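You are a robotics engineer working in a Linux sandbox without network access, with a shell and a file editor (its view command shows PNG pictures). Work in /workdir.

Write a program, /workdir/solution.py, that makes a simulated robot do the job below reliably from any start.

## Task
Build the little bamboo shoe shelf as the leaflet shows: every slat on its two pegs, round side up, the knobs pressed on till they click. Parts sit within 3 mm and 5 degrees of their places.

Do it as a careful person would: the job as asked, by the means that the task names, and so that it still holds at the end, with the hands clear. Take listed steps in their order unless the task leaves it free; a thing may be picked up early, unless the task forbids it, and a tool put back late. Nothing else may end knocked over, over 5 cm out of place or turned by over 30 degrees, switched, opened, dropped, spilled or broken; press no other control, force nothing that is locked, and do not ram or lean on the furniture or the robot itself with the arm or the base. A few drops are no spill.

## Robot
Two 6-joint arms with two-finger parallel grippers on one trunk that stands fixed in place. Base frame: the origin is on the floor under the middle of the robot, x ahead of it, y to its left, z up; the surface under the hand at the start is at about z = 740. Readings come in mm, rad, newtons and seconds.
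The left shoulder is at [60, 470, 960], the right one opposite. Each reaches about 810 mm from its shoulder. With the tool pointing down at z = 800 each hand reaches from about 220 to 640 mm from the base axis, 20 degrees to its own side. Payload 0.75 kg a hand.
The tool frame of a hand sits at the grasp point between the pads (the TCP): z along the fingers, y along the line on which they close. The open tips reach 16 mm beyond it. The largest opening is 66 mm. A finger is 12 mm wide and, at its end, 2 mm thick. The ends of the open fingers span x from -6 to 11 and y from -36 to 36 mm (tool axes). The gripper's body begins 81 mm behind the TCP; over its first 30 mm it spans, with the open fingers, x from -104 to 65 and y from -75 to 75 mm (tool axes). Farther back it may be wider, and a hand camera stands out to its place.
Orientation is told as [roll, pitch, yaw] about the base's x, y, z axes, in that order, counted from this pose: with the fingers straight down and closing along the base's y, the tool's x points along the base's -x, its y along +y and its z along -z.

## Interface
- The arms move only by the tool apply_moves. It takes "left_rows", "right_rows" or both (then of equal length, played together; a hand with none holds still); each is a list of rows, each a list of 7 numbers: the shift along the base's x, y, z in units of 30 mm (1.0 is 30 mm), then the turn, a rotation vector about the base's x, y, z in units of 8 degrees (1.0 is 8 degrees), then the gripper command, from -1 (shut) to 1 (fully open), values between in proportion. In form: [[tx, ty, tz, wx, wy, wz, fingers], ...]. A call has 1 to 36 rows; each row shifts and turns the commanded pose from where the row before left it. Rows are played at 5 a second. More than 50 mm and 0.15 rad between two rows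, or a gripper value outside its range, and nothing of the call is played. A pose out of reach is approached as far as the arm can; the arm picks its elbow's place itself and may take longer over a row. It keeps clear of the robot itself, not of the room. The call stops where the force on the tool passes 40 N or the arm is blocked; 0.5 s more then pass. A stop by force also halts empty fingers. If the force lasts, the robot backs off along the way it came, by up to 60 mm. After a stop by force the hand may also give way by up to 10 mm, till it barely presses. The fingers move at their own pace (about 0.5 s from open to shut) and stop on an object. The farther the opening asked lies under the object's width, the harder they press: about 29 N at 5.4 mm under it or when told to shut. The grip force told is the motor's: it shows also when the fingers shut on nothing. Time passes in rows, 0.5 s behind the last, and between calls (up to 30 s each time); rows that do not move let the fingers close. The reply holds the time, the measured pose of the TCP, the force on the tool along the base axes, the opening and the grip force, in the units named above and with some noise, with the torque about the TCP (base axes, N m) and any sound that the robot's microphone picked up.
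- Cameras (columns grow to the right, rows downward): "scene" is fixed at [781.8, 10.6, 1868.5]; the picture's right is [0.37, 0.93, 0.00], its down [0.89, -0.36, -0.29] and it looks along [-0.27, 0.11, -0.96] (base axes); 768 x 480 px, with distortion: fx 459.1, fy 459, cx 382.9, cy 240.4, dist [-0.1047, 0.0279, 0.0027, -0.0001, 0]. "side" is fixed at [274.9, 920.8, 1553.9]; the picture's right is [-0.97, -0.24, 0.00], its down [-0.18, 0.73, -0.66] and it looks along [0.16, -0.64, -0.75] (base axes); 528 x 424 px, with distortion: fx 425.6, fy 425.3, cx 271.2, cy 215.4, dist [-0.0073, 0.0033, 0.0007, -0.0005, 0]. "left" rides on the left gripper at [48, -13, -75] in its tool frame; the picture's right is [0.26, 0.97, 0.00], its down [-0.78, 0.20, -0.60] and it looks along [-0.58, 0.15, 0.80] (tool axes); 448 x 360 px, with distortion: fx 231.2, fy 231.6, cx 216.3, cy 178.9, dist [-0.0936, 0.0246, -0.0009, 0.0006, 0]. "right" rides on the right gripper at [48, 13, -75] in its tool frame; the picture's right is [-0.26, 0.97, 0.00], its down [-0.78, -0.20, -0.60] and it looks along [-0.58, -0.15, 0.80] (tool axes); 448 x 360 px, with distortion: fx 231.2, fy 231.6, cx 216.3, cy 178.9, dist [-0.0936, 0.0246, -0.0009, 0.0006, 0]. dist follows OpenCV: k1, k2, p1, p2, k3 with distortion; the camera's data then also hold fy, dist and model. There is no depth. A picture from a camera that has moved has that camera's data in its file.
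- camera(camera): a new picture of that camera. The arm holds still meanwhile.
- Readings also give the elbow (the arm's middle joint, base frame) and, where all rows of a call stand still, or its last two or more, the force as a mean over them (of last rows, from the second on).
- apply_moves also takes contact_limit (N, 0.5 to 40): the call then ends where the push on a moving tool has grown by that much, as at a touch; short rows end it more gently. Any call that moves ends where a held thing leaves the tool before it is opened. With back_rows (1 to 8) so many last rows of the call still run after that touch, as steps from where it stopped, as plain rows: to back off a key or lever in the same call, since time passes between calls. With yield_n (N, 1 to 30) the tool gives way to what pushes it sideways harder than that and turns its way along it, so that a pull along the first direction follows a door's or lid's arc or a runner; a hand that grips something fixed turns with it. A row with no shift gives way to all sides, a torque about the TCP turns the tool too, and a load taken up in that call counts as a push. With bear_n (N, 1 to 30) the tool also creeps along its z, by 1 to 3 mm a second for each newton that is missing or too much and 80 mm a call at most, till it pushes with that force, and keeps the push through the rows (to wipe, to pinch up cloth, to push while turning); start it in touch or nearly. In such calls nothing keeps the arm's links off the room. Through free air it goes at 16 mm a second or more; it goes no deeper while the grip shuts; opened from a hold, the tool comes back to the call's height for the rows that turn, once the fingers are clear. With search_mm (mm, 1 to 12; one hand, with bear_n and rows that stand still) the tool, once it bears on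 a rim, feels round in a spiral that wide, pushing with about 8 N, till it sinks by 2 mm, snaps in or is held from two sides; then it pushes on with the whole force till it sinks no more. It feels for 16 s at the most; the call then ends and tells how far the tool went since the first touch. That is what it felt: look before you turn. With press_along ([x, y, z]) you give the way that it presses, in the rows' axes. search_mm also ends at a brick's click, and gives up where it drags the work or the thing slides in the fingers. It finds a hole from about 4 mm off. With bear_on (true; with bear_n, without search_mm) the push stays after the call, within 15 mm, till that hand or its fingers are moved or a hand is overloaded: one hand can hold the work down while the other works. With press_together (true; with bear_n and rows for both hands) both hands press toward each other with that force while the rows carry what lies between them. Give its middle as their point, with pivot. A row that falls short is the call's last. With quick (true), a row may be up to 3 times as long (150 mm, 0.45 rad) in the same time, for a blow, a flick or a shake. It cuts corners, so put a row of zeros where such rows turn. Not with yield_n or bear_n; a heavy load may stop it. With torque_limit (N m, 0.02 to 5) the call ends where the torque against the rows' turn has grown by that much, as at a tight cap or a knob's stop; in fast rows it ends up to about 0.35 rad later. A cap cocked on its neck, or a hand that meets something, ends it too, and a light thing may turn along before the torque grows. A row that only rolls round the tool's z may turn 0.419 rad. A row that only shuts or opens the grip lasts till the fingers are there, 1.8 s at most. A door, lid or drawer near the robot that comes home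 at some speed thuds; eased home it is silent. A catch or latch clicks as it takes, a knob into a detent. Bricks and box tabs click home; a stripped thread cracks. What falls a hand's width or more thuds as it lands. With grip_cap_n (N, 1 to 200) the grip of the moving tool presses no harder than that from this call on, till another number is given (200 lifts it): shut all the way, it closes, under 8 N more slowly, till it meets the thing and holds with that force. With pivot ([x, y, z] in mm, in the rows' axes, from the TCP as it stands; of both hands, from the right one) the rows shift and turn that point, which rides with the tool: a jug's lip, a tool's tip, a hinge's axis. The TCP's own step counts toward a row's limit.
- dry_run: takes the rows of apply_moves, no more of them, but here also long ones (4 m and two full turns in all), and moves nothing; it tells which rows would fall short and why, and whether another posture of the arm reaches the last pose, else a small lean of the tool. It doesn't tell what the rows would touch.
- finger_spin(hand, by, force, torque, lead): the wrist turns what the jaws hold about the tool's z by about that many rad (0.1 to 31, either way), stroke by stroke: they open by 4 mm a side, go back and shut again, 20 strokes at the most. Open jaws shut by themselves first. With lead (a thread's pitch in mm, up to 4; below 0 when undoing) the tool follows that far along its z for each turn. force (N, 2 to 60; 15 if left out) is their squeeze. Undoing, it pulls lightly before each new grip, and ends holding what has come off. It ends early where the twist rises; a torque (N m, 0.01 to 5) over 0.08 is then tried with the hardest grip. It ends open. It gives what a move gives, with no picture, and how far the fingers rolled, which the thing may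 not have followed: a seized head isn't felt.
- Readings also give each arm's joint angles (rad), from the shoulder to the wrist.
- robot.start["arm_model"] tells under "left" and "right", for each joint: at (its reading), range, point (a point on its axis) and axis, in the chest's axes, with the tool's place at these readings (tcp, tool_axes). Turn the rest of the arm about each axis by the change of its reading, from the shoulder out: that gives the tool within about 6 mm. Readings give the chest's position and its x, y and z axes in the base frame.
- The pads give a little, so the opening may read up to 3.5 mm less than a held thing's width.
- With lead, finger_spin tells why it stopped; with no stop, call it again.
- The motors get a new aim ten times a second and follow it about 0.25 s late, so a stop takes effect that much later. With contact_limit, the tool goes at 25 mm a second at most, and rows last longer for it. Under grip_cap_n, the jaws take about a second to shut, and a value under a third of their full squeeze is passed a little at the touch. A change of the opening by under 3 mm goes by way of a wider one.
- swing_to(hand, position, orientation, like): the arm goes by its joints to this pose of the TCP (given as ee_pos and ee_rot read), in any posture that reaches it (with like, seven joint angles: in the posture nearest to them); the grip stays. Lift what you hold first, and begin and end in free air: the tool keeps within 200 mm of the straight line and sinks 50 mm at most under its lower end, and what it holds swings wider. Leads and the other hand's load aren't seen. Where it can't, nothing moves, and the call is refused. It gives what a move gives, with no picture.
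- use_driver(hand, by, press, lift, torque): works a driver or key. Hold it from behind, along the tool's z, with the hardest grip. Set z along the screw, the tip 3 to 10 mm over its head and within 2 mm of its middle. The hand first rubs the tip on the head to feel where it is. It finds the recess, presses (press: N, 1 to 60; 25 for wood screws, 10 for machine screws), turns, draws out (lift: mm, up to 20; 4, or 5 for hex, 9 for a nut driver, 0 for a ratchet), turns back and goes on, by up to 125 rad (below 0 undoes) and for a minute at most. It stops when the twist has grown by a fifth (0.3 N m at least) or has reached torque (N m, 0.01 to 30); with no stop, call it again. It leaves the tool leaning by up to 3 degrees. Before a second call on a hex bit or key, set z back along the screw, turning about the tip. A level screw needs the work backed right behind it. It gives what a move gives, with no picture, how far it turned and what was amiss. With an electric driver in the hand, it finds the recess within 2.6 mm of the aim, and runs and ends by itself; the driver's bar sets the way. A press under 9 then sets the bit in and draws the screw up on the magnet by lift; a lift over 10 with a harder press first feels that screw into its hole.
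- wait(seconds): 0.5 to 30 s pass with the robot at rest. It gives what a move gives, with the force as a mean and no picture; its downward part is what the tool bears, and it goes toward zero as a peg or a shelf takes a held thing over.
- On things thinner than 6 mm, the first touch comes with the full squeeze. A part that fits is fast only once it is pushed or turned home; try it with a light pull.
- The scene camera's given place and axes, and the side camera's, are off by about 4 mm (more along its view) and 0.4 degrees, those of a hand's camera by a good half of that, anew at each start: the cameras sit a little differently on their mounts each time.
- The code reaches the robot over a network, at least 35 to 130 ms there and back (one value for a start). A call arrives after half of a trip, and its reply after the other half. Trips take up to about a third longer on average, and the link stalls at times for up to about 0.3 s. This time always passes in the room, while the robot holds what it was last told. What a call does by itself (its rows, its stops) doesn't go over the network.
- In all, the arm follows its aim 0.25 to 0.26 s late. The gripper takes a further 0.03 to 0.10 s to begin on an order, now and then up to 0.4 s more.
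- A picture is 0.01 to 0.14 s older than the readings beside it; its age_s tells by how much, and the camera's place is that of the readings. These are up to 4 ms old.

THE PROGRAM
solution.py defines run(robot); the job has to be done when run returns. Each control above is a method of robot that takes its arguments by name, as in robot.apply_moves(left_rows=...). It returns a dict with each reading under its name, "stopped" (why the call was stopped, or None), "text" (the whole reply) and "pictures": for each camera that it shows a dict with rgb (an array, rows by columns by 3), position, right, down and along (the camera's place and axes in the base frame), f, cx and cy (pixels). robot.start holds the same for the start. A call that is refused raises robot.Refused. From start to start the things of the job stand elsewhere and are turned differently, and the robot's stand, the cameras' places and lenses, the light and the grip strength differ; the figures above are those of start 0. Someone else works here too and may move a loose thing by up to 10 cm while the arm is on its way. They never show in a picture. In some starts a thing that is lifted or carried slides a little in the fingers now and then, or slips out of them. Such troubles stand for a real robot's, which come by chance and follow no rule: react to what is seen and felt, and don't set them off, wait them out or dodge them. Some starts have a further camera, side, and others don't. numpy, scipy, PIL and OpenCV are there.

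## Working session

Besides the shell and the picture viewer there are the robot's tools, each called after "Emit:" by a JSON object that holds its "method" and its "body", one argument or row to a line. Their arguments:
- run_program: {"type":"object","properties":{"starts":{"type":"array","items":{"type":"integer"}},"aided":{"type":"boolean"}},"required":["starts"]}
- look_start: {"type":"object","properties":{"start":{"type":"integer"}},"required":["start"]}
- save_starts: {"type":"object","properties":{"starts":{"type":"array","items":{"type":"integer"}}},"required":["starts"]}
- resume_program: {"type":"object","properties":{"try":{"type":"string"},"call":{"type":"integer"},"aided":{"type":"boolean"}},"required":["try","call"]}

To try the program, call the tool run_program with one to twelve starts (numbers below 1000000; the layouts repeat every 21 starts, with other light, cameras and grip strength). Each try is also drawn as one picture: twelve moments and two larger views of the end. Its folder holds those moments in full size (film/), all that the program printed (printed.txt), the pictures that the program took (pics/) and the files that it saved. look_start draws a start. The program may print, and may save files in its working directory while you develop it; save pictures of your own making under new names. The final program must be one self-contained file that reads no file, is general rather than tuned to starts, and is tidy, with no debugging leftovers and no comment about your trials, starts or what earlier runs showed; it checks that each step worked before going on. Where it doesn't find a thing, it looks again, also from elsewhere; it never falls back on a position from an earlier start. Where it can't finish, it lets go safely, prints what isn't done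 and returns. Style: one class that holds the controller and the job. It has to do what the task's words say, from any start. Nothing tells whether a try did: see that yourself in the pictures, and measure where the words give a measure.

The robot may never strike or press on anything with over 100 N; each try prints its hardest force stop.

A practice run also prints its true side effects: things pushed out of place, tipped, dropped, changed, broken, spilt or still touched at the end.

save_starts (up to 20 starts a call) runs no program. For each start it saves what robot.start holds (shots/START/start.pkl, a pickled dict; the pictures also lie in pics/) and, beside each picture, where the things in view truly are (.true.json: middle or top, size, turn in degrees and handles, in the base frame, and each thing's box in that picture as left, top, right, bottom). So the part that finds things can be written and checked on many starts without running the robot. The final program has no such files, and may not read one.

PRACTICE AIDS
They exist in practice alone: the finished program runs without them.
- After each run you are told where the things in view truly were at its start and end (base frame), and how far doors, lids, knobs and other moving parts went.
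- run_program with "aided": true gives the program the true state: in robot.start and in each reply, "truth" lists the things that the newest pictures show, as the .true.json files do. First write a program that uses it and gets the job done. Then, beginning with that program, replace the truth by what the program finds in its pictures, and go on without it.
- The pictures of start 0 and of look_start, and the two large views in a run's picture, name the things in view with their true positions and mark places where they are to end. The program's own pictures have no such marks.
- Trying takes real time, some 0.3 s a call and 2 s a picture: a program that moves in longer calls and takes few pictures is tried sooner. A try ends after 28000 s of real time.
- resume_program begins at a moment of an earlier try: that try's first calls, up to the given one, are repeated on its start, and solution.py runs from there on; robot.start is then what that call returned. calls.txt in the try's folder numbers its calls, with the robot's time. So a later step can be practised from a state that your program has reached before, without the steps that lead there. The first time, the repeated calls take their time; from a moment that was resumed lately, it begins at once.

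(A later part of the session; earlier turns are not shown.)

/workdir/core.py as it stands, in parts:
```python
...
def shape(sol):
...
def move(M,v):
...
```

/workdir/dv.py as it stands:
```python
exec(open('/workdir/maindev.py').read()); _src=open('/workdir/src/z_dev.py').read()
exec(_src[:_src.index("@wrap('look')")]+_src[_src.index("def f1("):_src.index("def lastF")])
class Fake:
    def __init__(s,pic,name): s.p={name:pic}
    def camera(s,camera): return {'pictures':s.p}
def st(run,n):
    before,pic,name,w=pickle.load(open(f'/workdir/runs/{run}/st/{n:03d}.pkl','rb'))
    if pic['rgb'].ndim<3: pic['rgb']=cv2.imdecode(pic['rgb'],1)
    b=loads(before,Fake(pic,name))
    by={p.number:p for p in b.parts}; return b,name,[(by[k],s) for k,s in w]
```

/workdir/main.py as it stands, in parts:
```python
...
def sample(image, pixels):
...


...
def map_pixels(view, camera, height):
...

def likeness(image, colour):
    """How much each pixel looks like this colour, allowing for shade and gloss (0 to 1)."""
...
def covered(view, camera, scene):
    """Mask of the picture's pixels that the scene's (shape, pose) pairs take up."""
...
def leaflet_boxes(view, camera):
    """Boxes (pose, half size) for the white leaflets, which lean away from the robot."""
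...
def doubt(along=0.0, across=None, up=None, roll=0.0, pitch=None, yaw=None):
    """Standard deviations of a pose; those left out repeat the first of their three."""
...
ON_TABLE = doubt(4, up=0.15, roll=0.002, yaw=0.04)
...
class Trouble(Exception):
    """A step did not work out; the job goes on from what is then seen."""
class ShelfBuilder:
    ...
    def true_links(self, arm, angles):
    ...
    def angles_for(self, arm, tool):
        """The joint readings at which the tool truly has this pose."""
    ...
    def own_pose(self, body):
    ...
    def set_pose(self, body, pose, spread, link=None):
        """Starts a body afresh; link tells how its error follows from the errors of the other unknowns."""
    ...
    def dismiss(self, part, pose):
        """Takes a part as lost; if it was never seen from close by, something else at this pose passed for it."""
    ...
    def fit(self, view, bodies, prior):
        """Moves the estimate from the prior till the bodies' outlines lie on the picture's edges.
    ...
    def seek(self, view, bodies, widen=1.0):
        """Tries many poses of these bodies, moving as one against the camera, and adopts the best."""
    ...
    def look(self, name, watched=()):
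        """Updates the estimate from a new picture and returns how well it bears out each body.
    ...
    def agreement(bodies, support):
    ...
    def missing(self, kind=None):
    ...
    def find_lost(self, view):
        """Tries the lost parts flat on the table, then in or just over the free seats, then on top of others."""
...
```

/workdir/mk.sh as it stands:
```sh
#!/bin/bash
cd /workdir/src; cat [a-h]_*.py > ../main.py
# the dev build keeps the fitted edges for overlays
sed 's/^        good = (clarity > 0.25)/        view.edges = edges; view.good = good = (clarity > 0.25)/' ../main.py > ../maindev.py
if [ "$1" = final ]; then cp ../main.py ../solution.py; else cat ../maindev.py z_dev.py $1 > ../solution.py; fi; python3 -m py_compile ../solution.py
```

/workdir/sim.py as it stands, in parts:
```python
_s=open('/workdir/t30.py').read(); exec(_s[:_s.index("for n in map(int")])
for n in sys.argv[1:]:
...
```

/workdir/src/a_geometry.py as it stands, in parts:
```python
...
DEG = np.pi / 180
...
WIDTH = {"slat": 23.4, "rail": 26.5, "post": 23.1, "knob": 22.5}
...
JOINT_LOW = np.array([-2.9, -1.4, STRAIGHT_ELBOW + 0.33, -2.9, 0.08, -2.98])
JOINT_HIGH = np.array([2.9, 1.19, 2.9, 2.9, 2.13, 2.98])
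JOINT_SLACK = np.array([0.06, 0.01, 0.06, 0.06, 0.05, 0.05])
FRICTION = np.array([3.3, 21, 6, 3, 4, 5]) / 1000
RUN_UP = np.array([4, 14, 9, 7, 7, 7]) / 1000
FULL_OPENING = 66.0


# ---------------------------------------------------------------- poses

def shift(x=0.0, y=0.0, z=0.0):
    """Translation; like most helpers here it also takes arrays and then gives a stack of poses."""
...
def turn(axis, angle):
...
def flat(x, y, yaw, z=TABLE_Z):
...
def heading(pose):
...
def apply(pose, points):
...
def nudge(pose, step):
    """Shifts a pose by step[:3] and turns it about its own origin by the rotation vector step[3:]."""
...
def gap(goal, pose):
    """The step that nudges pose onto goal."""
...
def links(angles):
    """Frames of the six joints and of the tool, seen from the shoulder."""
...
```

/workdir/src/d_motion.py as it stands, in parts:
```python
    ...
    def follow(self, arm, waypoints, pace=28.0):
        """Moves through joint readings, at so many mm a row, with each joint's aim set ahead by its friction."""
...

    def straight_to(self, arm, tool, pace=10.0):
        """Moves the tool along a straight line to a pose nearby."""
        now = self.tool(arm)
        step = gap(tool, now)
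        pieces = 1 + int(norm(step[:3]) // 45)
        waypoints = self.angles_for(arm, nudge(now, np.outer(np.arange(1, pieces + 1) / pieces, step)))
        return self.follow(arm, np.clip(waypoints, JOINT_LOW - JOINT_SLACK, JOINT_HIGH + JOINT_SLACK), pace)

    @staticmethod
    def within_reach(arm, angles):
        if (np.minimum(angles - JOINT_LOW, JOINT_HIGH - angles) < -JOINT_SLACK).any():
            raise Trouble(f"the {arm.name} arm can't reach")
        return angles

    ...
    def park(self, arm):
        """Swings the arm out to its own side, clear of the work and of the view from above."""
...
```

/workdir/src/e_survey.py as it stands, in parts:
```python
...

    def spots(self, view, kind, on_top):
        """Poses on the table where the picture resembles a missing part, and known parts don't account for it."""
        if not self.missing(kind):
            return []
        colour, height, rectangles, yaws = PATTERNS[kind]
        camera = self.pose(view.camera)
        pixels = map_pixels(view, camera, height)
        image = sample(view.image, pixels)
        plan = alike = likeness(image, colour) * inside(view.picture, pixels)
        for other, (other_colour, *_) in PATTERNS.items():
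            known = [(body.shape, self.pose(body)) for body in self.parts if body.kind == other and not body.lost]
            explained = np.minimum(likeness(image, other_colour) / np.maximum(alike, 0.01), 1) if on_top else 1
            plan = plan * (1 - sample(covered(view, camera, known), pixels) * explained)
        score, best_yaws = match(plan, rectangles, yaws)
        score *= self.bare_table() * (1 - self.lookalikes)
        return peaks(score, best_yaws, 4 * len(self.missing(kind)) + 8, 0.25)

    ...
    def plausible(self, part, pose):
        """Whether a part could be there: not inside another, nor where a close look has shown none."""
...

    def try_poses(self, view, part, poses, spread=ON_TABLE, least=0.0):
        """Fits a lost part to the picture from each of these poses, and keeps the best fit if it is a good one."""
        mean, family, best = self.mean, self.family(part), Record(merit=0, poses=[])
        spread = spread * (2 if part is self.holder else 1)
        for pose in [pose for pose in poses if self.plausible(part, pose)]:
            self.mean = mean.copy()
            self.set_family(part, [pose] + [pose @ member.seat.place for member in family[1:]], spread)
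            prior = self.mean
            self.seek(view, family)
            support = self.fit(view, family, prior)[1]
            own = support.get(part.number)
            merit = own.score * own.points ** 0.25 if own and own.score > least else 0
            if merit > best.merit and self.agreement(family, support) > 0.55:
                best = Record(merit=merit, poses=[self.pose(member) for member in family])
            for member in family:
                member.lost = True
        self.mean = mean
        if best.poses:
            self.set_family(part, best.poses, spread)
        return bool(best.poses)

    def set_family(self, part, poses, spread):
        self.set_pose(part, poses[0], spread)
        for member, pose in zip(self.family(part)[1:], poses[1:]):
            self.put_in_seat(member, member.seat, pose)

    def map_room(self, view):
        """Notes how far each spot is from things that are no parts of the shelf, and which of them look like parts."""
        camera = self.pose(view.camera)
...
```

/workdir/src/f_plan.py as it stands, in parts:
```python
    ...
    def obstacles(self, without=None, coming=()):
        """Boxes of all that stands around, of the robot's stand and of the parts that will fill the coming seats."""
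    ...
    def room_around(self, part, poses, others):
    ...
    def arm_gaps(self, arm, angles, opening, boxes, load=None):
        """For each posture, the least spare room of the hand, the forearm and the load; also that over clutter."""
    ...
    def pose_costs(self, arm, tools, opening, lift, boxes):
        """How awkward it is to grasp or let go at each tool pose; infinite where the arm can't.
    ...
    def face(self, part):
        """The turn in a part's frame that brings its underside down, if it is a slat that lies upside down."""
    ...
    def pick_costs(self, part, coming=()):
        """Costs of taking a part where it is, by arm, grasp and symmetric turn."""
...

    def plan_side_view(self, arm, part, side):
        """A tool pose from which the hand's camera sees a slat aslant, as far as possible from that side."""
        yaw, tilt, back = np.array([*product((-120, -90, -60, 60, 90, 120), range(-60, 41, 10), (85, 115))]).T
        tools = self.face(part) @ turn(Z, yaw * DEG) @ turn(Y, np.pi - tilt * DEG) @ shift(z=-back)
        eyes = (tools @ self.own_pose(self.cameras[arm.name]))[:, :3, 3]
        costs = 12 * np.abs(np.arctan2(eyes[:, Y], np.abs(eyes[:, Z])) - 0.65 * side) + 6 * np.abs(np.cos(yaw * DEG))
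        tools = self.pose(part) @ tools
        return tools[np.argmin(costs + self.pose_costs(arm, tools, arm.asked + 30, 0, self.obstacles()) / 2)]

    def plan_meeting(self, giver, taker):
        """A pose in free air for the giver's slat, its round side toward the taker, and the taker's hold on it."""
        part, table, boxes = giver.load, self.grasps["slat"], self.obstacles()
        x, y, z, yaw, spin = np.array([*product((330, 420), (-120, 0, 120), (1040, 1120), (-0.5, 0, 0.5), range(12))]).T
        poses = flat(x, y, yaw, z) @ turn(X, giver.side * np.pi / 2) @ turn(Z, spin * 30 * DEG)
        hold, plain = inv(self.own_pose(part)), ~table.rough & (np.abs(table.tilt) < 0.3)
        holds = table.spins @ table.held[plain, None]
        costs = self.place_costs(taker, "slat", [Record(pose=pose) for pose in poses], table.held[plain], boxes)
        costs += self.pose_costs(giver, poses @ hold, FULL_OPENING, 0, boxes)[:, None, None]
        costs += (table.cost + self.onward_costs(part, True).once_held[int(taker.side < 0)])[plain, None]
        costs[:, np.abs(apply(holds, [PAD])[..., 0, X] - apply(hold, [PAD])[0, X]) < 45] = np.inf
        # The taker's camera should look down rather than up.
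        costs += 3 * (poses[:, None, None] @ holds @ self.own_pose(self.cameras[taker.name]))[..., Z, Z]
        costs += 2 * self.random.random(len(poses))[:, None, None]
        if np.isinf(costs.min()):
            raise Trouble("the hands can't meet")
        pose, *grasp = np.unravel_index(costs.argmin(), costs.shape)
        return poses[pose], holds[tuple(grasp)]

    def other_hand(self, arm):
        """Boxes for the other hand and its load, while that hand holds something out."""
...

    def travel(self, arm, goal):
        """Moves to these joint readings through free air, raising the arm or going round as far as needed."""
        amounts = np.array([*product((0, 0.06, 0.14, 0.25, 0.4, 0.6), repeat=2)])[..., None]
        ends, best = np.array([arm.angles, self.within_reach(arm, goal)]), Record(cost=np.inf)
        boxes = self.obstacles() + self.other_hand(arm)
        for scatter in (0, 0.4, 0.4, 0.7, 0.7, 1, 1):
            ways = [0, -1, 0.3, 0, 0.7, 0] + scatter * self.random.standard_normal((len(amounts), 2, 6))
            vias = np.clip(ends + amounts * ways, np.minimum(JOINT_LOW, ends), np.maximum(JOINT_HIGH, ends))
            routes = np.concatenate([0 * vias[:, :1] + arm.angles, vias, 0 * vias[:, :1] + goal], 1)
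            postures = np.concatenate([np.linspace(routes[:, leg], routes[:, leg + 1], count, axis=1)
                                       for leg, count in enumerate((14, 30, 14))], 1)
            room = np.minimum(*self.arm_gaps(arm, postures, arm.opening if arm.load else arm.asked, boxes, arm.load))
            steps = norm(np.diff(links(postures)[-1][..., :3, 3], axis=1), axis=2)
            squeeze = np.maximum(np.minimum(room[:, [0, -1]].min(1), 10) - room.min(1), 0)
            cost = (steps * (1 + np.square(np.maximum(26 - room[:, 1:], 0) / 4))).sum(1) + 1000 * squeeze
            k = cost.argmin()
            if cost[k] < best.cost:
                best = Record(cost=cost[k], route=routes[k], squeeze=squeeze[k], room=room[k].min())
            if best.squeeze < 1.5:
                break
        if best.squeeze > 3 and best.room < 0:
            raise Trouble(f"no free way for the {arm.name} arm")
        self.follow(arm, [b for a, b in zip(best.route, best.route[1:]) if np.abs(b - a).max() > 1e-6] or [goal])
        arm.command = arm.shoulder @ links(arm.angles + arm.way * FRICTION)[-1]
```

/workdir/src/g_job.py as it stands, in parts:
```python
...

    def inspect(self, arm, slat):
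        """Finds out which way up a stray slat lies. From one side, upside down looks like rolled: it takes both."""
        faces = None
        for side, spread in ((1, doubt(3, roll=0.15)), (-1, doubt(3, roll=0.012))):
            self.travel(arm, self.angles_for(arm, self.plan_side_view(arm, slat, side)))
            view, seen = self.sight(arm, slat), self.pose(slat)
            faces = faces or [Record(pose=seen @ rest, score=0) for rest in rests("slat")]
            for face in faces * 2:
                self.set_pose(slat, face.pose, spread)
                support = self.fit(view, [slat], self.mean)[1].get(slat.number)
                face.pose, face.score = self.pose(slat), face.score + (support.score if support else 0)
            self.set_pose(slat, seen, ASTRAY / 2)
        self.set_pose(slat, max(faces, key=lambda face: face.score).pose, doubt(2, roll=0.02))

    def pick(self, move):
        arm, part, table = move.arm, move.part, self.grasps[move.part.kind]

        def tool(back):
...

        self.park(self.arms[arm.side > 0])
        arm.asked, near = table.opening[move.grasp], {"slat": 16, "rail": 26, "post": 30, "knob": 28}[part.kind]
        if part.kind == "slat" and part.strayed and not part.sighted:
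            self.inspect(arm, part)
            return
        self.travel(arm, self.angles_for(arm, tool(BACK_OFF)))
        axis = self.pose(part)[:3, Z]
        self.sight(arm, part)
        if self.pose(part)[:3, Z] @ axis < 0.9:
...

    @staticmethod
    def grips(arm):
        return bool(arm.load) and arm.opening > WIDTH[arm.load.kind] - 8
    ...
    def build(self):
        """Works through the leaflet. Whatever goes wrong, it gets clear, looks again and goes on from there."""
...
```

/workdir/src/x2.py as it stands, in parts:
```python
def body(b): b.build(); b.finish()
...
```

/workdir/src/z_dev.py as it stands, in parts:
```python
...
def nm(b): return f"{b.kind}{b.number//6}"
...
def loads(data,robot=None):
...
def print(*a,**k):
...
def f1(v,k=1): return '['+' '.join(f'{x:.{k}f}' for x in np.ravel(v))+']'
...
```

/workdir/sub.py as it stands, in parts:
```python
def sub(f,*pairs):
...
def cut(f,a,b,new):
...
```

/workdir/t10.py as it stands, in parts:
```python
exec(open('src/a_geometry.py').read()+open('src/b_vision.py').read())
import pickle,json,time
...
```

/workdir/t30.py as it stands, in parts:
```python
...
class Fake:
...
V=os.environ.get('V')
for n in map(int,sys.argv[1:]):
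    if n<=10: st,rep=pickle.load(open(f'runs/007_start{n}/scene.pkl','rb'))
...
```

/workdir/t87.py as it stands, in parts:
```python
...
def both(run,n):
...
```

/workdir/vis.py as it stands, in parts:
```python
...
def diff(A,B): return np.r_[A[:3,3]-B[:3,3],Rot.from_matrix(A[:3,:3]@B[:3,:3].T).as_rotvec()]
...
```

```bash
cd /workdir && export OMP_NUM_THREADS=1 && cat > e.py <<'EOF'
from sub import *
sub('e_survey.py',
'''            known = [(body.shape, self.pose(body)) for body in self.parts if body.kind == other and not body.lost]
            explained = np.minimum(likeness(image, other_colour) / np.maximum(alike, 0.01), 1) if on_top else 1
            plan = plan * (1 - sample(covered(view, camera, known), pixels) * explained)
''','''            explained = np.minimum(likeness(image, other_colour) / np.maximum(alike, 0.01), 1) if on_top else 1
            plan = plan * (1 - sample(self.known_pixels(view, other), pixels) * explained)
''',
'''        camera = self.pose(view.camera)
        pixels = map_pixels(view, camera, height)
''','''        pixels = map_pixels(view, self.pose(view.camera), height)
''',
'''    def spots(self, view, kind, on_top):''','''    def known_pixels(self, view, kind):
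        known = [(part.shape, self.pose(part)) for part in self.parts if part.kind == kind and not part.lost]
        return covered(view, self.pose(view.camera), known)

    def spots(self, view, kind, on_top):''')
cut('e_survey.py','    def try_poses(','    def set_family(','''    def try_poses(self, view, part, poses, spread=ON_TABLE, least=0.0):
        """Fits a lost part to the picture from each of these poses, and keeps the best fit if it is a good one.

        A fit in line of sight with a known part of the same kind may only be an echo of that one, and counts less.
        """
        mean, family, best = self.mean, self.family(part), Record(merit=0, poses=[])
        spread, known = spread * (2 if part is self.holder else 1), self.known_pixels(view, part.kind)
        for pose in [pose for pose in poses if self.plausible(part, pose)]:
            self.mean = mean.copy()
            self.set_family(part, [pose] + [pose @ member.seat.place for member in family[1:]], spread)
            prior = self.mean
            self.seek(view, family)
            support = self.fit(view, family, prior)[1]
            own, fitted = support.get(part.number), [self.pose(member) for member in family]
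            for member in family:
                member.lost = True
            if own and own.score > least and self.agreement(family, support) > 0.55:
                pixels = covered(view, self.pose(view.camera), [(part.shape, fitted[0])])
                echo = (pixels * known).sum() / (pixels.sum() + 1)
                merit = (1 - echo) * own.score * own.points ** 0.25
                if merit > best.merit and (echo < 0.5 or self.plausible(part, fitted[0])):
                    best = Record(merit=merit, poses=fitted)
        self.mean = mean
        if best.poses:
            self.set_family(part, best.poses, spread)
        return bool(best.poses)

''')
cut('d_motion.py','    def straight_to(','    @staticmethod\n    def within_reach','''    def straight_to(self, arm, tool, pace=10.0):
        """Moves the tool along a straight line to a pose nearby, or as far toward it as the arm reaches."""
        now = self.tool(arm)
        step = gap(tool, now)
        pieces = 1 + int(norm(step[:3]) // 45)
        for share in np.linspace(1, 0, 9):
            poses = nudge(now, np.outer(np.arange(1, pieces + 1) / pieces, share * step))
            waypoints = np.clip(self.angles_for(arm, poses), JOINT_LOW - JOINT_SLACK, JOINT_HIGH + JOINT_SLACK)
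            if norm((self.true_links(arm, waypoints)[-1] - poses)[:, :3, 3], axis=1).max() < 12:
                break
        return self.follow(arm, waypoints, pace)

''')
cut('f_plan.py','    def plan_side_view(','    def plan_meeting(','''    def plan_side_view(self, arm, part, side):
        """A tool pose from which the hand's camera sees a slat aslant, as far as possible from that side."""
        yaw, tilt, back = np.array([*product(range(-150, 181, 30), range(-60, 41, 10), (85, 115))]).T
        tools = self.face(part) @ turn(Z, yaw * DEG) @ turn(Y, np.pi - tilt * DEG) @ shift(z=-back)
        eyes = (tools @ self.own_pose(self.cameras[arm.name]))[:, :3, 3]
        costs = 12 * np.abs(np.arctan2(eyes[:, Y], np.abs(eyes[:, Z])) - 0.65 * side) + 6 * np.abs(np.cos(yaw * DEG))
        tools = self.pose(part) @ tools
        costs += self.pose_costs(arm, tools, FULL_OPENING, 0, self.obstacles()) / 2
        return Record(cost=costs.min(), tool=tools[costs.argmin()])

''')
cut('f_plan.py','    def travel(',None,'''    def best_route(self, arm, goal, ways):
        """The best of the routes that leave the start, and the goal, by some amount along these ways of the joints.

        Squeeze and overhang tell how much closer it gets to things, and its load to the table's edge, than its ends.
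        """
        ends, boxes = np.array([arm.angles, goal]), self.obstacles() + self.other_hand(arm)
        vias = np.clip(ends + DETOURS * ways, np.minimum(JOINT_LOW, ends), np.maximum(JOINT_HIGH, ends))
        routes = np.concatenate([0 * vias[:, :1] + arm.angles, vias, 0 * vias[:, :1] + goal], 1)
        postures = np.concatenate([np.linspace(routes[:, leg], routes[:, leg + 1], count, axis=1)
                                   for leg, count in enumerate((14, 30, 14))], 1)
        room = np.minimum(*self.arm_gaps(arm, postures, arm.opening if arm.load else arm.asked, boxes, arm.load))
        tools, overhang = self.true_links(arm, postures)[-1], 0 * room
        if arm.load:
            centre = apply(self.own_pose(arm.load), arm.load.shape.balls[:, :3]).mean(0)
            overhang = np.maximum(self.table_front + 40 - apply(tools, [centre])[..., 0, X], 0)
        steps = norm(np.diff(tools[..., :3, 3], axis=1), axis=2)
        squeeze = np.maximum(np.minimum(room[:, [0, -1]].min(1), 10) - room.min(1), 0)
        unease = np.square(np.maximum(26 - room, 0) / 4) + np.square(np.minimum(overhang, 90) / 15)
        costs = (steps * (1 + unease[:, 1:])).sum(1) + 1000 * squeeze
        k = costs.argmin()
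        return Record(cost=costs[k], route=routes[k], squeeze=squeeze[k], room=room[k].min(),
                      overhang=overhang[k].max() - overhang[k, [0, -1]].max())

    def travel(self, arm, goal):
        """Moves to these joint readings through free air, raising the arm or going round as far as needed.

        A load is kept over the table, so that it can be picked up again should it slip out.
        """
        goal, options = self.within_reach(arm, goal), []
        plain = list(product((UP_AND_IN, UP_AND_OUT), repeat=2))[:4 if arm.load else 1]
        for number, scatter in enumerate([0] * len(plain) + [0.4, 0.4, 0.7, 0.7, 1, 1]):
            ways = plain[number % len(plain)] + scatter * self.random.standard_normal((len(DETOURS), 2, 6))
            options.append(self.best_route(arm, goal, ways))
            best = min(options, key=lambda option: (option.squeeze >= 1.5, option.cost))
            if best.squeeze < 1.5 and best.overhang < 8:
                break
        if best.squeeze > 3 and best.room < 0:
            raise Trouble(f"no free way for the {arm.name} arm")
        self.follow(arm, [b for a, b in zip(best.route, best.route[1:]) if np.abs(b - a).max() > 1e-6] or [goal])
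        arm.command = arm.shoulder @ links(arm.angles + arm.way * FRICTION)[-1]

''')
sub('a_geometry.py','''FULL_OPENING = 66.0
''','''FULL_OPENING = 66.0
# Two ways for the joints to raise the hand, and how far a route may follow them at its start and at its end.
UP_AND_IN, UP_AND_OUT = (0, -1, 0.3, 0, 0.7, 0), (0, -0.5, -0.5, 0, 1, 0)
DETOURS = np.array([*product((0, 0.06, 0.14, 0.25, 0.4, 0.6), repeat=2)])[..., None]
''')
sub('g_job.py','''    def inspect(self, arm, slat):
        """Finds out which way up a stray slat lies. From one side, upside down looks like rolled: it takes both."""
        faces = None
        for side, spread in ((1, doubt(3, roll=0.15)), (-1, doubt(3, roll=0.012))):
            self.travel(arm, self.angles_for(arm, self.plan_side_view(arm, slat, side)))
''','''    def inspect(self, slat):
        """Finds out which way up a stray slat lies. From one side, upside down looks like rolled: it takes both."""
        arm = min(self.arms, key=lambda arm: sum(self.plan_side_view(arm, slat, side).cost for side in (1, -1))
                  + 2 * slat.setbacks * self.random.random())
        self.park(self.arms[arm.side > 0])
        arm.asked, faces = WIDTH["slat"] + 11, None
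        for side, spread in ((1, doubt(3, roll=0.15)), (-1, doubt(3, roll=0.012))):
            self.travel(arm, self.angles_for(arm, self.plan_side_view(arm, slat, side).tool))
''',
'''        self.park(self.arms[arm.side > 0])
        arm.asked, near = table.opening[move.grasp], {"slat": 16, "rail": 26, "post": 30, "knob": 28}[part.kind]
        if part.kind == "slat" and part.strayed and not part.sighted:
            self.inspect(arm, part)
            return
''','''        if part.kind == "slat" and part.strayed and not part.sighted:
            self.inspect(part)
            return
        self.park(self.arms[arm.side > 0])
        arm.asked, near = table.opening[move.grasp], {"slat": 16, "rail": 26, "post": 30, "knob": 28}[part.kind]
''')
EOF
python3 e.py && ./mk.sh x2.py && cat > t105.py <<'EOF'
_s=open('/workdir/t30.py').read(); exec(_s[:_s.index("for n in map(int")])
b=loads(pickle.load(open('runs/024_start75/b0649.pkl','rb'))); b.robot=Fake(None)
p=[p for p in b.parts if nm(p)=='slat36'][0]
print([[round(b.plan_side_view(a,p,s).cost,1) for s in(1,-1)] for a in b.arms])
rng=np.random.default_rng(1); bad=0;n=0
for i in range(150):
    P=flat(rng.uniform(300,720),rng.uniform(-350,620),rng.uniform(-3,3)); b.set_pose(p,P,ON_TABLE)
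    if b.room_around(p,P,[o for o in b.parts if o is not p])<0: continue
    pc=b.pick_costs(p).min((1,2)); c=np.array([[b.plan_side_view(a,p,s).cost for s in(1,-1)] for a in b.arms]); n+=1
    if c.sum(1).min()>16 or np.isinf(pc.min()): print(f1([*P[:2,3],heading(P)/DEG],0),f1(pc),f1(c))
print(n)
EOF
python3 t105.py
```

```text
[[np.float64(12.3), np.float64(12.6)], [np.float64(5.0), np.float64(0.4)]]
[698 -48 -26] [inf inf] [inf inf 15.2 0.6]
[648 47 17] [inf inf] [inf inf 21.6 6.0]
[514 146 87] [inf inf] [2.1 17.7 inf inf]
[676 60 31] [inf inf] [inf inf 19.9 7.3]
[718 -114 -84] [inf inf] [inf inf 13.2 0.4]
[623 160 -121] [inf inf] [inf inf inf inf]
[705 40 -70] [inf inf] [inf inf 22.3 6.7]
[653 28 163] [inf inf] [inf inf 1.6 16.5]
[614 80 -100] [inf inf] [inf inf inf inf]
[720 -96 120] [inf inf] [inf inf 3.6 16.4]
[671 -43 -165] [inf inf] [inf inf 4.8 16.3]
[667 56 -144] [inf inf] [inf inf 7.5 19.8]
[689 254 -132] [inf inf] [9.4 1.0 inf inf]
[706 94 116] [inf inf] [inf inf inf inf]
[698 279 29] [inf inf] [0.2 11.2 inf inf]
[683 150 -67] [inf inf] [inf inf inf inf]
[715 44 -69] [inf inf] [inf inf 21.6 6.0]
[642 103 -78] [inf inf] [inf inf inf inf]
80
```

```bash
cd /workdir && export OMP_NUM_THREADS=1 && cat > t106.py <<'EOF'
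_s=open('/workdir/t30.py').read(); exec(_s[:_s.index("for n in map(int")])
import io,contextlib
S=[]
class S2(Sim):
    def follow(s,arm,w,pace=0):
        q=np.vstack([np.linspace(a,c,20) for a,c in zip([arm.angles]+list(w),w)])
        if arm.load:
            c=apply(s.own_pose(arm.load),arm.load.shape.balls[:,:3]).mean(0); P=apply(s.true_links(arm,q)[-1],[c])[:,0]; x=P[:,0]-s.table_front
            room=np.minimum(*s.arm_gaps(arm,q,arm.opening,s.obstacles(),arm.load))
            S.append((arm.load.kind[0],round(x.min()),round(min(x[0],x[-1])),round(P[:,2].max()),round(room.min()),round(min(room[0],room[-1]))))
        super().follow(arm,w)
for n in sys.argv[1:]:
    f=sorted(glob.glob(f'runs/{n}/b0*.pkl'))[0]
    b=loads(pickle.load(open(f,'rb'))); b.__class__=S2; b.n=0; b.robot=Fake(None); t=time.time(); S.clear(); o=io.StringIO(); nn=n; n='x'
    with contextlib.redirect_stdout(o):
        try: b.build()
        except Quit: pass
    print(nn,'moves',b.n,'time',round(time.time()-t),'TROUBLE' in o.getvalue(),[s for s in S if s[1]<min(s[2]-10,15) or s[4]<min(s[5],10)-2],'zmax',max(s[3] for s in S),flush=True)
EOF
(python3 t106.py 024_start73 024_start75 022_start63 022_start60 022_start58 022_start67 > o1.txt 2>&1 &  python3 t106.py 022_start64 022_start65 022_start68 024_start70 024_start72 024_start87 > o2.txt 2>&1; wait); cat o1.txt o2.txt
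```

```text
024_start73 moves 26 time 32 False [('k', 1, 50, 1085, 9, 9)] zmax 1154
024_start75 moves 24 time 28 False [] zmax 1150
022_start63 moves 23 time 22 False [] zmax 1114
022_start60 moves 23 time 25 False [] zmax 1056
022_start58 moves 24 time 39 False [] zmax 1159
022_start67 moves 26 time 32 False [('k', -11, 0, 981, 5, 5)] zmax 1180
022_start64 moves 25 time 34 False [('s', -15, 0, 1034, 6, 6), ('s', -15, 0, 1173, 7, 8)] zmax 1211
022_start65 moves 23 time 22 False [('k', 14, 50, 1052, 9, 9)] zmax 1064
022_start68 moves 26 time 32 False [] zmax 1053
024_start70 moves 22 time 19 False [('r', 238, 282, 1084, 6, 16)] zmax 1161
024_start72 moves 24 time 26 False [] zmax 1143
024_start87 moves 22 time 18 False [('r', 12, 31, 1092, 4, 4)] zmax 1092
```

```bash
cd /workdir && ./mk.sh final && sed -n 203,325p solution.py && sed -n 1,150p src/b_vision.py; awk 'length>120' solution.py | wc -l
```

```text
        cost = np.square(tilt / 0.45) + np.square((offset + 30 * (not rail)) / 45)
        cost += 3 * ((skew != 0) | (lean != 0)) + np.square(skew / 0.4) + np.square(lean / 0.15)
    spins = turn(Z, np.arange(0, 360, {"post": 15, "knob": 7.5}.get(kind, 180)) * DEG)
    # Seen at a low angle, a rail hides its posts.
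    blind = np.square(np.maximum(tilt - 0.2, 0) / 0.13) * (kind == "rail")
    return Record(approach=approach, held=held, opening=opening, cost=cost + 8 * (aside != 0), blind=blind, spins=spins,
                  offset=offset, tilt=tilt, skew=skew, aside=aside, rough=(skew != 0) | (lean != 0) | (aside != 0))


def rests(kind):
    """The ways in which a dropped part may lie, with its middle over the origin."""
    if kind == "post":
        return turn(Z, [0, np.pi]) @ shift(-72, 0, 11.85) @ turn(Y, np.pi / 2)
    if kind == "knob":
        return [shift(), *turn(Z, np.arange(0, 360, 30) * DEG) @ shift(-12, 0, 11.73) @ turn(Y, np.pi / 2)]
    return [shift(), UPSIDE_DOWN] if kind == "slat" else [shift()]


# ---------------------------------------------------------------- models of the parts

TABLE, DARK, LIGHT, PEG, HOLE, POST, KNOB, BLOCK, FINGER, LINE = range(10)
COLOURS = np.array([(128, 128, 128), (125, 62, 27), (200, 142, 60), (167, 130, 77), (32, 20, 12),
                    (150, 88, 32), (62, 38, 30), (170, 132, 82), (34, 34, 34), (32, 20, 12)], float)


def contrast(inner, outer):
    """Channel weights that best tell two colours apart under changing light; zeros if they look alike."""
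    spread = sum(colour[:, :, None] * colour[:, None] for colour in (inner, outer)) / 16 + 64 * np.eye(3) + 64
    weights = solve(spread, (inner - outer)[..., None])[..., 0]
    strength = (weights * (inner - outer)).sum(1, keepdims=True)
    return weights * (strength > 3) / np.maximum(strength, 3)


def lathe(profile, x=0.0, y=0.0, z=0.0, sides=16):
    stretch = 2 / (1 + np.cos(np.pi / sides))
    return np.array([(x + stretch * radius * np.cos(angle), y + stretch * radius * np.sin(angle), z + height)
                     for radius, height in profile for angle in np.arange(sides) * 2 * np.pi / sides])


def beam(profile, half_length, axis, across=0.0, z=0.0):
    points = np.array([(end * half_length, across + side * width, z + height)
                       for width, height in profile for side in (-1, 1) for end in (-1, 1)])
    return points if axis == X else points[:, [1, 0, 2]]


def rail_solids(x=0.0, z=0.0):
    profile = [(12.6, 0), (13.23, 0.64), (13.23, 13.5), (12.3, 16.2), (10.6, 17.3), (2, 19.6)]
    holes = [(lathe([(6.4, 19.5), (6.4, 19.7)], x, end * HOLE_Y, z, 20), HOLE) for end in (-1, 1)]
    pegs = [(lathe([(2.82, 18.8), (2.82, 28.1), (2.0, 30.05)], x, k * PEG_PITCH, z, 12), PEG) for k in range(-2, 3)]
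    return [(beam(profile, 161.5, Y, x, z), DARK)] + holes + pegs


def finger_solids(way):
    blade = [(x, y, 16) for x in (-1.1, 8.7) for y in (0, 1.8)]
    blade += [(x, y, -38) for x in (-19.4, 20.5) for y in (4.7, 21.8)]
    root = [(x, y, z) for x, z in ((22, -34), (30, -45), (30, -58), (24, -90), (-27, -90), (-27, -50), (-21, -34))
            for y in (4, 25)]
    return [(np.array(blade) * [1, way, 1], FINGER), (np.array(root, float) * [1, way, 1], None)]


def box_balls(centre, half):
    """Balls (x, y, z, radius, margin wanted) in a row along a box."""
    radius, way = np.median(half), np.eye(3)[half.argmax()]
    length = half.max() - radius
    return [(*(centre + way * at), radius, 2) for at in np.linspace(-length, length, 2 + int(length / 9))]


def model(solids, boxes=()):
    """A shape made of convex solids (corners, material), with points along all edges that may show.

    A solid without material only hides things; light bamboo has dark ends.
    The boxes (centre, half size) are what the hands avoid.
    """
    shape = Record(solids=[], boxes=np.array(boxes, float).reshape(-1, 2, 3))
    samples = []
    for number, (corners, material) in enumerate(solids):
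        hull = ConvexHull(corners)
        centre = (corners.min(0) + corners.max(0)) / 2
        shape.solids.append(Record(planes=np.unique(hull.equations.round(4), axis=0), corners=corners,
                                   centre=centre, radius=norm(corners - centre, axis=1).max(),
                                   material=FINGER if material is None else material))
        normals, girth = hull.equations[:, :3], np.median(np.ptp(corners, axis=0))
        for face, corner in product(range(len(normals)), range(3)):
            other = hull.neighbors[face, corner]
            start, end = corners[np.delete(hull.simplices[face], corner)]
            length = norm(end - start)
            if material is not None and other > face and length > 0.5 and normals[face] @ normals[other] < 0.99999:
                count = max(1, round(length / 1.5))
                sides = [DARK if material == LIGHT and abs(normals[k, X]) > 0.99 else material for k in (face, other)]
                samples += [np.r_[start + (k + 0.5) / count * (end - start), (end - start) / length,
                                  normals[face], normals[other], number, *sides, girth] for k in range(count)]
    shape.samples, shape.balls = np.array(samples), np.array([ball for box in shape.boxes for ball in box_balls(*box)])
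    return shape


def models():
    cross_bar = [(14, 0), (14.6, 0.64), (14.6, 11.2), (12.7, 13.2), (9.3, 14.1)]
    slat = [(beam([(11.7, 0), (11.7, 5.03), (10.05, 6.8), (7, 7.7), (2, 8.37)], 84.8, X), LIGHT)]
    slat += [(lathe([(3.33, -0.15), (3.33, 0.15)], end * RAIL_X, z=z), HOLE) for end in (-1, 1) for z in (0, 8.35)]
    post = [(lathe([(11.85, POST_FOOT), (11.85, 126.2)], sides=24), POST),
            (lathe([(10.9, 127.6), (10.9, 127.7)], sides=24), KNOB),
            (lathe([(12.15, 87.05), (12.15, 87.15)], sides=24), LINE),
            (lathe([(5.44, 128.3), (5.44, 160.25), (3.6, POST_LENGTH)]), PEG),
            (lathe([(3.76, 0), (5.33, 3.8), (5.33, POST_FOOT + 1)]), PEG)]
    return {
        "frame": model(rail_solids(-RAIL_X, 15.7) + rail_solids(RAIL_X, 15.7)
                       + [(beam(cross_bar, 93.7, X, end * HOLE_Y), DARK) for end in (-1, 1)],
                       [box for way in (-1, 1) for box in (((way * RAIL_X, 0, 18), (13.5, 162, 18)),
                                                           ((way * RAIL_X, 0, 41), (3, 103, 5)),
                                                           ((0, way * HOLE_Y, 8), (94, 15, 8)))]),
        "rail": model(rail_solids(), [((0, 0, 10), (13.3, 162, 10)), ((0, 0, 25), (3, 103, 5))]),
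        "slat": model(slat, [((0, 0, 4.2), (85, 11.7, 4.2))]),
        "post": model(post, [((0, 0, 72), (11.5, 11.5, 54)), ((0, 0, 82), (5.4, 5.4, 82))]),
        "knob": model([(lathe([(11.73, 0), (11.73, 19.5), (7.05, 26)], sides=24), KNOB)],
                      [((0, 0, 13), (11.4, 11.4, 13))]),
        "holder": model([(beam([(33.7, 0), (33.7, HOLDER_TOP)], 111, Y), BLOCK)], [((0, 0, 12.5), (34, 111, 12.5))]),
        "finger-": model(finger_solids(-1)),
        "finger+": model(finger_solids(1)),
    }


# ---------------------------------------------------------------- pictures

# ---------------------------------------------------------------- pictures

def camera_pose(picture):
    left, _, right = np.linalg.svd(np.c_[picture["right"], picture["down"], picture["along"]])
    pose = shift(*picture["position"])
    pose[:3, :3] = left @ right
    return pose


def project(picture, points):
    """Pixels of points given in the camera's frame; those behind it or far aside land off the picture."""
    depth = np.maximum(points[..., 2], 1.0)
    x, y = (np.clip(points[..., axis] / depth, -1.6, 1.6) for axis in (X, Y))
    k1, k2, p1, p2, k3 = picture.get("dist", np.zeros(5))
    r2 = x * x + y * y
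    radial = 1 + k1 * r2 + k2 * r2 ** 2 + k3 * r2 ** 3
    column = picture["f"] * (x * radial + 2 * p1 * x * y + p2 * (r2 + 2 * x * x)) + picture["cx"]
    row = picture.get("fy", picture["f"]) * (y * radial + p1 * (r2 + 2 * y * y) + 2 * p2 * x * y) + picture["cy"]
    return np.where(((points[..., 2] > 12) & (r2 < 2.2))[..., None], np.stack([column, row], -1), -1000.0)


def inside(picture, pixels, border=0):
    return ((pixels >= border) & (pixels <= np.array(picture["rgb"].shape[1::-1]) - 1 - border)).all(-1)


def sample(image, pixels):
    pixels = pixels.astype(np.float32)
    return cv2.remap(image, pixels[..., 0], pixels[..., 1], cv2.INTER_LINEAR, borderMode=cv2.BORDER_REPLICATE)


def balanced(picture, camera):
    """The picture scaled so that the table is middle grey, and the colours that the materials then have."""
    image = picture["rgb"].astype(np.float32)
    pixels = project(picture, apply(inv(camera), [*product(range(270, 690, 12), range(-500, 600, 12), [TABLE_Z])]))
    columns, rows = pixels[inside(picture, pixels)].astype(int).T
    colours = image[rows, columns]
    colours = colours[(np.ptp(colours, axis=1) < 0.25 * colours.max(1)) & (colours.max(1) > 65)]
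    table = np.median(colours, axis=0) if len(colours) > 20 else np.percentile(image, 70, axis=(0, 1))
    # Where the table is burnt out, the black fingers tell the exposure.
    exposure = np.where(table < 250, table / 128, max(2.0, np.percentile(image, 10) / 32))
    return image * (128 / table).astype(np.float32), np.minimum(COLOURS * exposure, 255) * 128 / table


def first_hits(eye, rays, owners, scene):
    """Distance and material of the first solid along each ray, apart from the ray's own solid."""
    depth, material = np.full(len(rays), 1e5), np.full(len(rays), TABLE)
    for number, (shape, pose) in enumerate(scene):
        origin, ways = apply(inv(pose), [eye])[0], rays @ pose[:3, :3]
        for index, solid in enumerate(shape.solids):
            centre = solid.centre - origin
            near = centre @ centre - (ways @ centre) ** 2 < solid.radius ** 2
            near = np.flatnonzero(near & (owners != 100 * number + index))
            if len(near):
                slope = ways[near] @ solid.planes[:, :3].T + 1e-12
                reach = -(solid.planes[:, :3] @ origin + solid.planes[:, 3]) / slope
                enter, leave = np.where(slope < 0, reach, 0).max(1), np.where(slope >= 0, reach, 1e5).min(1)
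                hit = (enter < leave) & (enter < depth[near])
                depth[near[hit]], material[near[hit]] = enter[hit], solid.material
    return depth.reshape(3, -1), material.reshape(3, -1)


def pick_out(edges, which):
    return Record(**{name: values[which] for name, values in vars(edges).items()})


def outline(view, camera, scene, spacing=3, only=None):
    """Points on the visible outlines of the scene's (shape, pose) pairs, some pixels apart."""
    picture, rows = view.picture, [np.zeros((0, 16))]
    for number, (shape, pose) in enumerate(scene):
        if only is None or number in only:
            relative = inv(camera) @ pose
            sight = shape.samples[:, :3] - inv(relative)[:3, 3]
            first, second = ((sight * shape.samples[:, k:k + 3]).sum(1) < 0 for k in (6, 9))
            rim = (first != second) & (shape.samples[:, 15] * picture["f"] > 4 * norm(sight, axis=1))
            found, outward = shape.samples[rim], unit(np.cross(shape.samples[rim, 3:6], sight[rim]))
            outward *= np.sign((outward * (found[:, 6:9] + found[:, 9:12])).sum(1))[:, None]
            rows.append(np.c_[found[:, :3], apply(relative, found[:, :3]), found[:, 3:6] @ relative[:3, :3].T,
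                              outward @ relative[:3, :3].T, np.full(len(found), number), found[:, 12],
                              np.where(first[rim], found[:, 13], found[:, 14]), np.abs(found[:, 3:6]).argmax(1)])
    rows = np.vstack(rows)
    rows = rows[inside(picture, project(picture, rows[:, 3:6]), 5)]
    cells = np.c_[project(picture, rows[:, 3:6]) // spacing, rows[:, 12:14]]
    rows = rows[np.unique(cells @ [1e9, 1e6, 1e3, 1], return_index=True)[1]]
    local, seen, tangent, outward = rows[:, :3], rows[:, 3:6], rows[:, 6:9], rows[:, 9:12]
    owner, solid, material, direction = rows[:, 12:].astype(int).T
    pixel, distance = project(picture, seen), norm(seen, axis=1)
    normal = unit(project(picture, seen + 0.05 * tangent) - pixel)[:, ::-1] * [1, -1]
    normal *= np.sign((normal * (project(picture, seen + 0.05 * outward) - pixel)).sum(1))[:, None]
    aside = outward * (2.5 * distance / picture["f"])[:, None]
    rays = unit(np.vstack([seen, seen + aside, seen - aside])) @ camera[:3, :3].T
    depth, behind = first_hits(camera[:3, 3], rays, np.tile(100 * owner + solid, 3), scene)
    weights = contrast(view.palette[material], view.palette[behind[1]])
    clear = (depth[0] > distance - 1.2) & (depth[1:].min(0) > distance * (1 - 7 / picture["f"]) - 6)
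    # From close by, a knob's glossy side mirrors the table, which hides its lower rim.
    clear &= weights.any(1) & ((material != KNOB) | (local[:, Z] > 0.1) | (distance > 120))
    # Against a rail, one side of a peg can't be told from its shading.
    group = np.unique(100 * owner + solid, return_inverse=True)[1]
    lopsided = np.hypot(*(np.bincount(group, clear * way) for way in normal.T)) > 0.6 * np.bincount(group, clear)
    clear &= ~lopsided[group] | (material != PEG) | (behind[1] != DARK)
    edges = Record(local=local, pixel=pixel, normal=normal, weights=weights, owner=owner, material=material,
                   behind=behind[1], direction=direction, scale=picture["f"] / distance)
    return pick_out(edges, clear)


def shaded(colours, seen):
    """The colours, dimmed to the brightness of those seen."""
    return colours * np.clip((seen * colours).sum(1) / np.square(colours).sum(1), 0.15, 1.2)[:, None]


def edge_offsets(view, edges, pixels, reach):
    """How far along its normal each edge really lies (pixels), and how clearly it shows (0 to 1)."""
    steps = np.arange(-4 - np.ceil(reach.max()), 5 + np.ceil(reach.max()))
    line = pixels[:, None] + steps[:, None] * edges.normal[:, None]
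    tangent = edges.normal[:, None, ::-1] * [1, -1]
    colours = sum(sample(view.image, line + k * tangent) for k in (-1, 0, 1)) / 3
    each, inner, outer = np.arange(len(line)), view.palette[edges.material], view.palette[edges.behind]
    # Where only the table is expected behind an edge, anything may be there: go by the colour that is seen.
    seen = colours[each, np.searchsorted(steps, reach + 1.5)]
    outer = np.where(((edges.behind == TABLE) & contrast(inner, seen).any(1))[:, None], seen, outer)
    in_shade = [shaded(colour, colours[:, np.searchsorted(steps, at)]) for colour, at in ((inner, -2), (outer, 2))]
    slope = -4 * gaussian_filter1d(colours, 1.0, axis=1, order=1, mode="nearest")
    drop = np.maximum(*((slope * contrast(*pair)[:, None]).sum(2) for pair in ((inner, outer), in_shade)))
    lines = edges.material == LINE
    drop[lines] = 8 * gaussian_filter1d(np.log(colours[lines].sum(2) + 20), 1.0, axis=1, order=2, mode="nearest")
    before, at, after, steps = drop[:, :-2], drop[:, 1:-1], drop[:, 2:], steps[1:-1]
    peak = (at >= before) & (at > after) & (at > 0.15) & (np.abs(steps) <= reach[:, None] + 0.5)
    score = peak * at * np.exp(-0.5 * (steps / reach[:, None]) ** 2)
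    best = each, score.argmax(1)
    fraction = 0.5 * (before - after)[best] / np.minimum((before - 2 * at + after)[best], -1e-6)
    return steps[best[1]] + np.clip(fraction, -1, 1), (score[best] > 0) * np.minimum(at[best] / 0.8, 1)


def edge_scores(view, edges, pixels, blur):
    """How well the edges agree with the blurred picture, for each of many guesses at their pixels."""
    if blur not in view.gradients:
        view.gradients[blur] = np.gradient(cv2.GaussianBlur(view.image, (0, 0), blur), axis=(1, 0))
    drop = -sum((sample(gradient, pixels) * (edges.weights * edges.normal[:, [axis]]).astype(np.float32)).sum(-1)
                for axis, gradient in enumerate(view.gradients[blur]))
    return (np.clip(2.5 * np.hypot(blur, 1.2) * drop, -0.3, 0.8) * inside(view.picture, pixels)).mean(-1)


def pixel_slopes(view, camera, points, normals):
    """How a twist of the points in the base frame moves their pixels along the normals."""
    seen = apply(inv(camera), points)
    pixels = project(view.picture, seen)
    slopes = np.stack([((project(view.picture, seen + 0.01 * axis) - pixels) * normals).sum(1) * 100
                       for axis in camera[:3, :3]], 1)
    return pixels, np.c_[slopes, np.cross(points, slopes)]


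0
```

```bash
cd /workdir && export OMP_NUM_THREADS=1 && cat > t107.py <<'EOF'
exec(open('/workdir/dv.py').read())
b,name,w=st('024_start73',168); v=b.look(name,w); p=b.missing()[0]
for i in range(10):
    b.find_lost(v)
    if p.lost: print('lost'); break
    print(f1(b.pose(p)[:3,3],0)); b.dismiss(p,b.pose(p))
for run,n in (('024_start75',191),):
    b,name,w=st(run,n); v=b.look(name,w); l=b.missing(); b.find_lost(v); print([f1(b.pose(p)[:3,3],0) for p in l if not p.lost])
import glob
for r in sorted(glob.glob('runs/024*')):
    b,name,w=st(r[5:],1); v=b.look(name,w); b.leaflets=leaflet_boxes(v,b.pose(v.camera)); b.find_lost(v); print(r,len(b.missing()),end='; ')
EOF
python3 t107.py
```

```text
[436 204 907]
[433 136 902]
[436 75 898]
[428 31 902]
lost
['[369 -144 740]']
runs/024_start69 0; runs/024_start70 0; runs/024_start71 0; runs/024_start72 0; runs/024_start73 0; runs/024_start74 0; runs/024_start75 0; runs/024_start76 0; runs/024_start77 0; runs/024_start78 0; runs/024_start79 0; runs/024_start87 0; 
```

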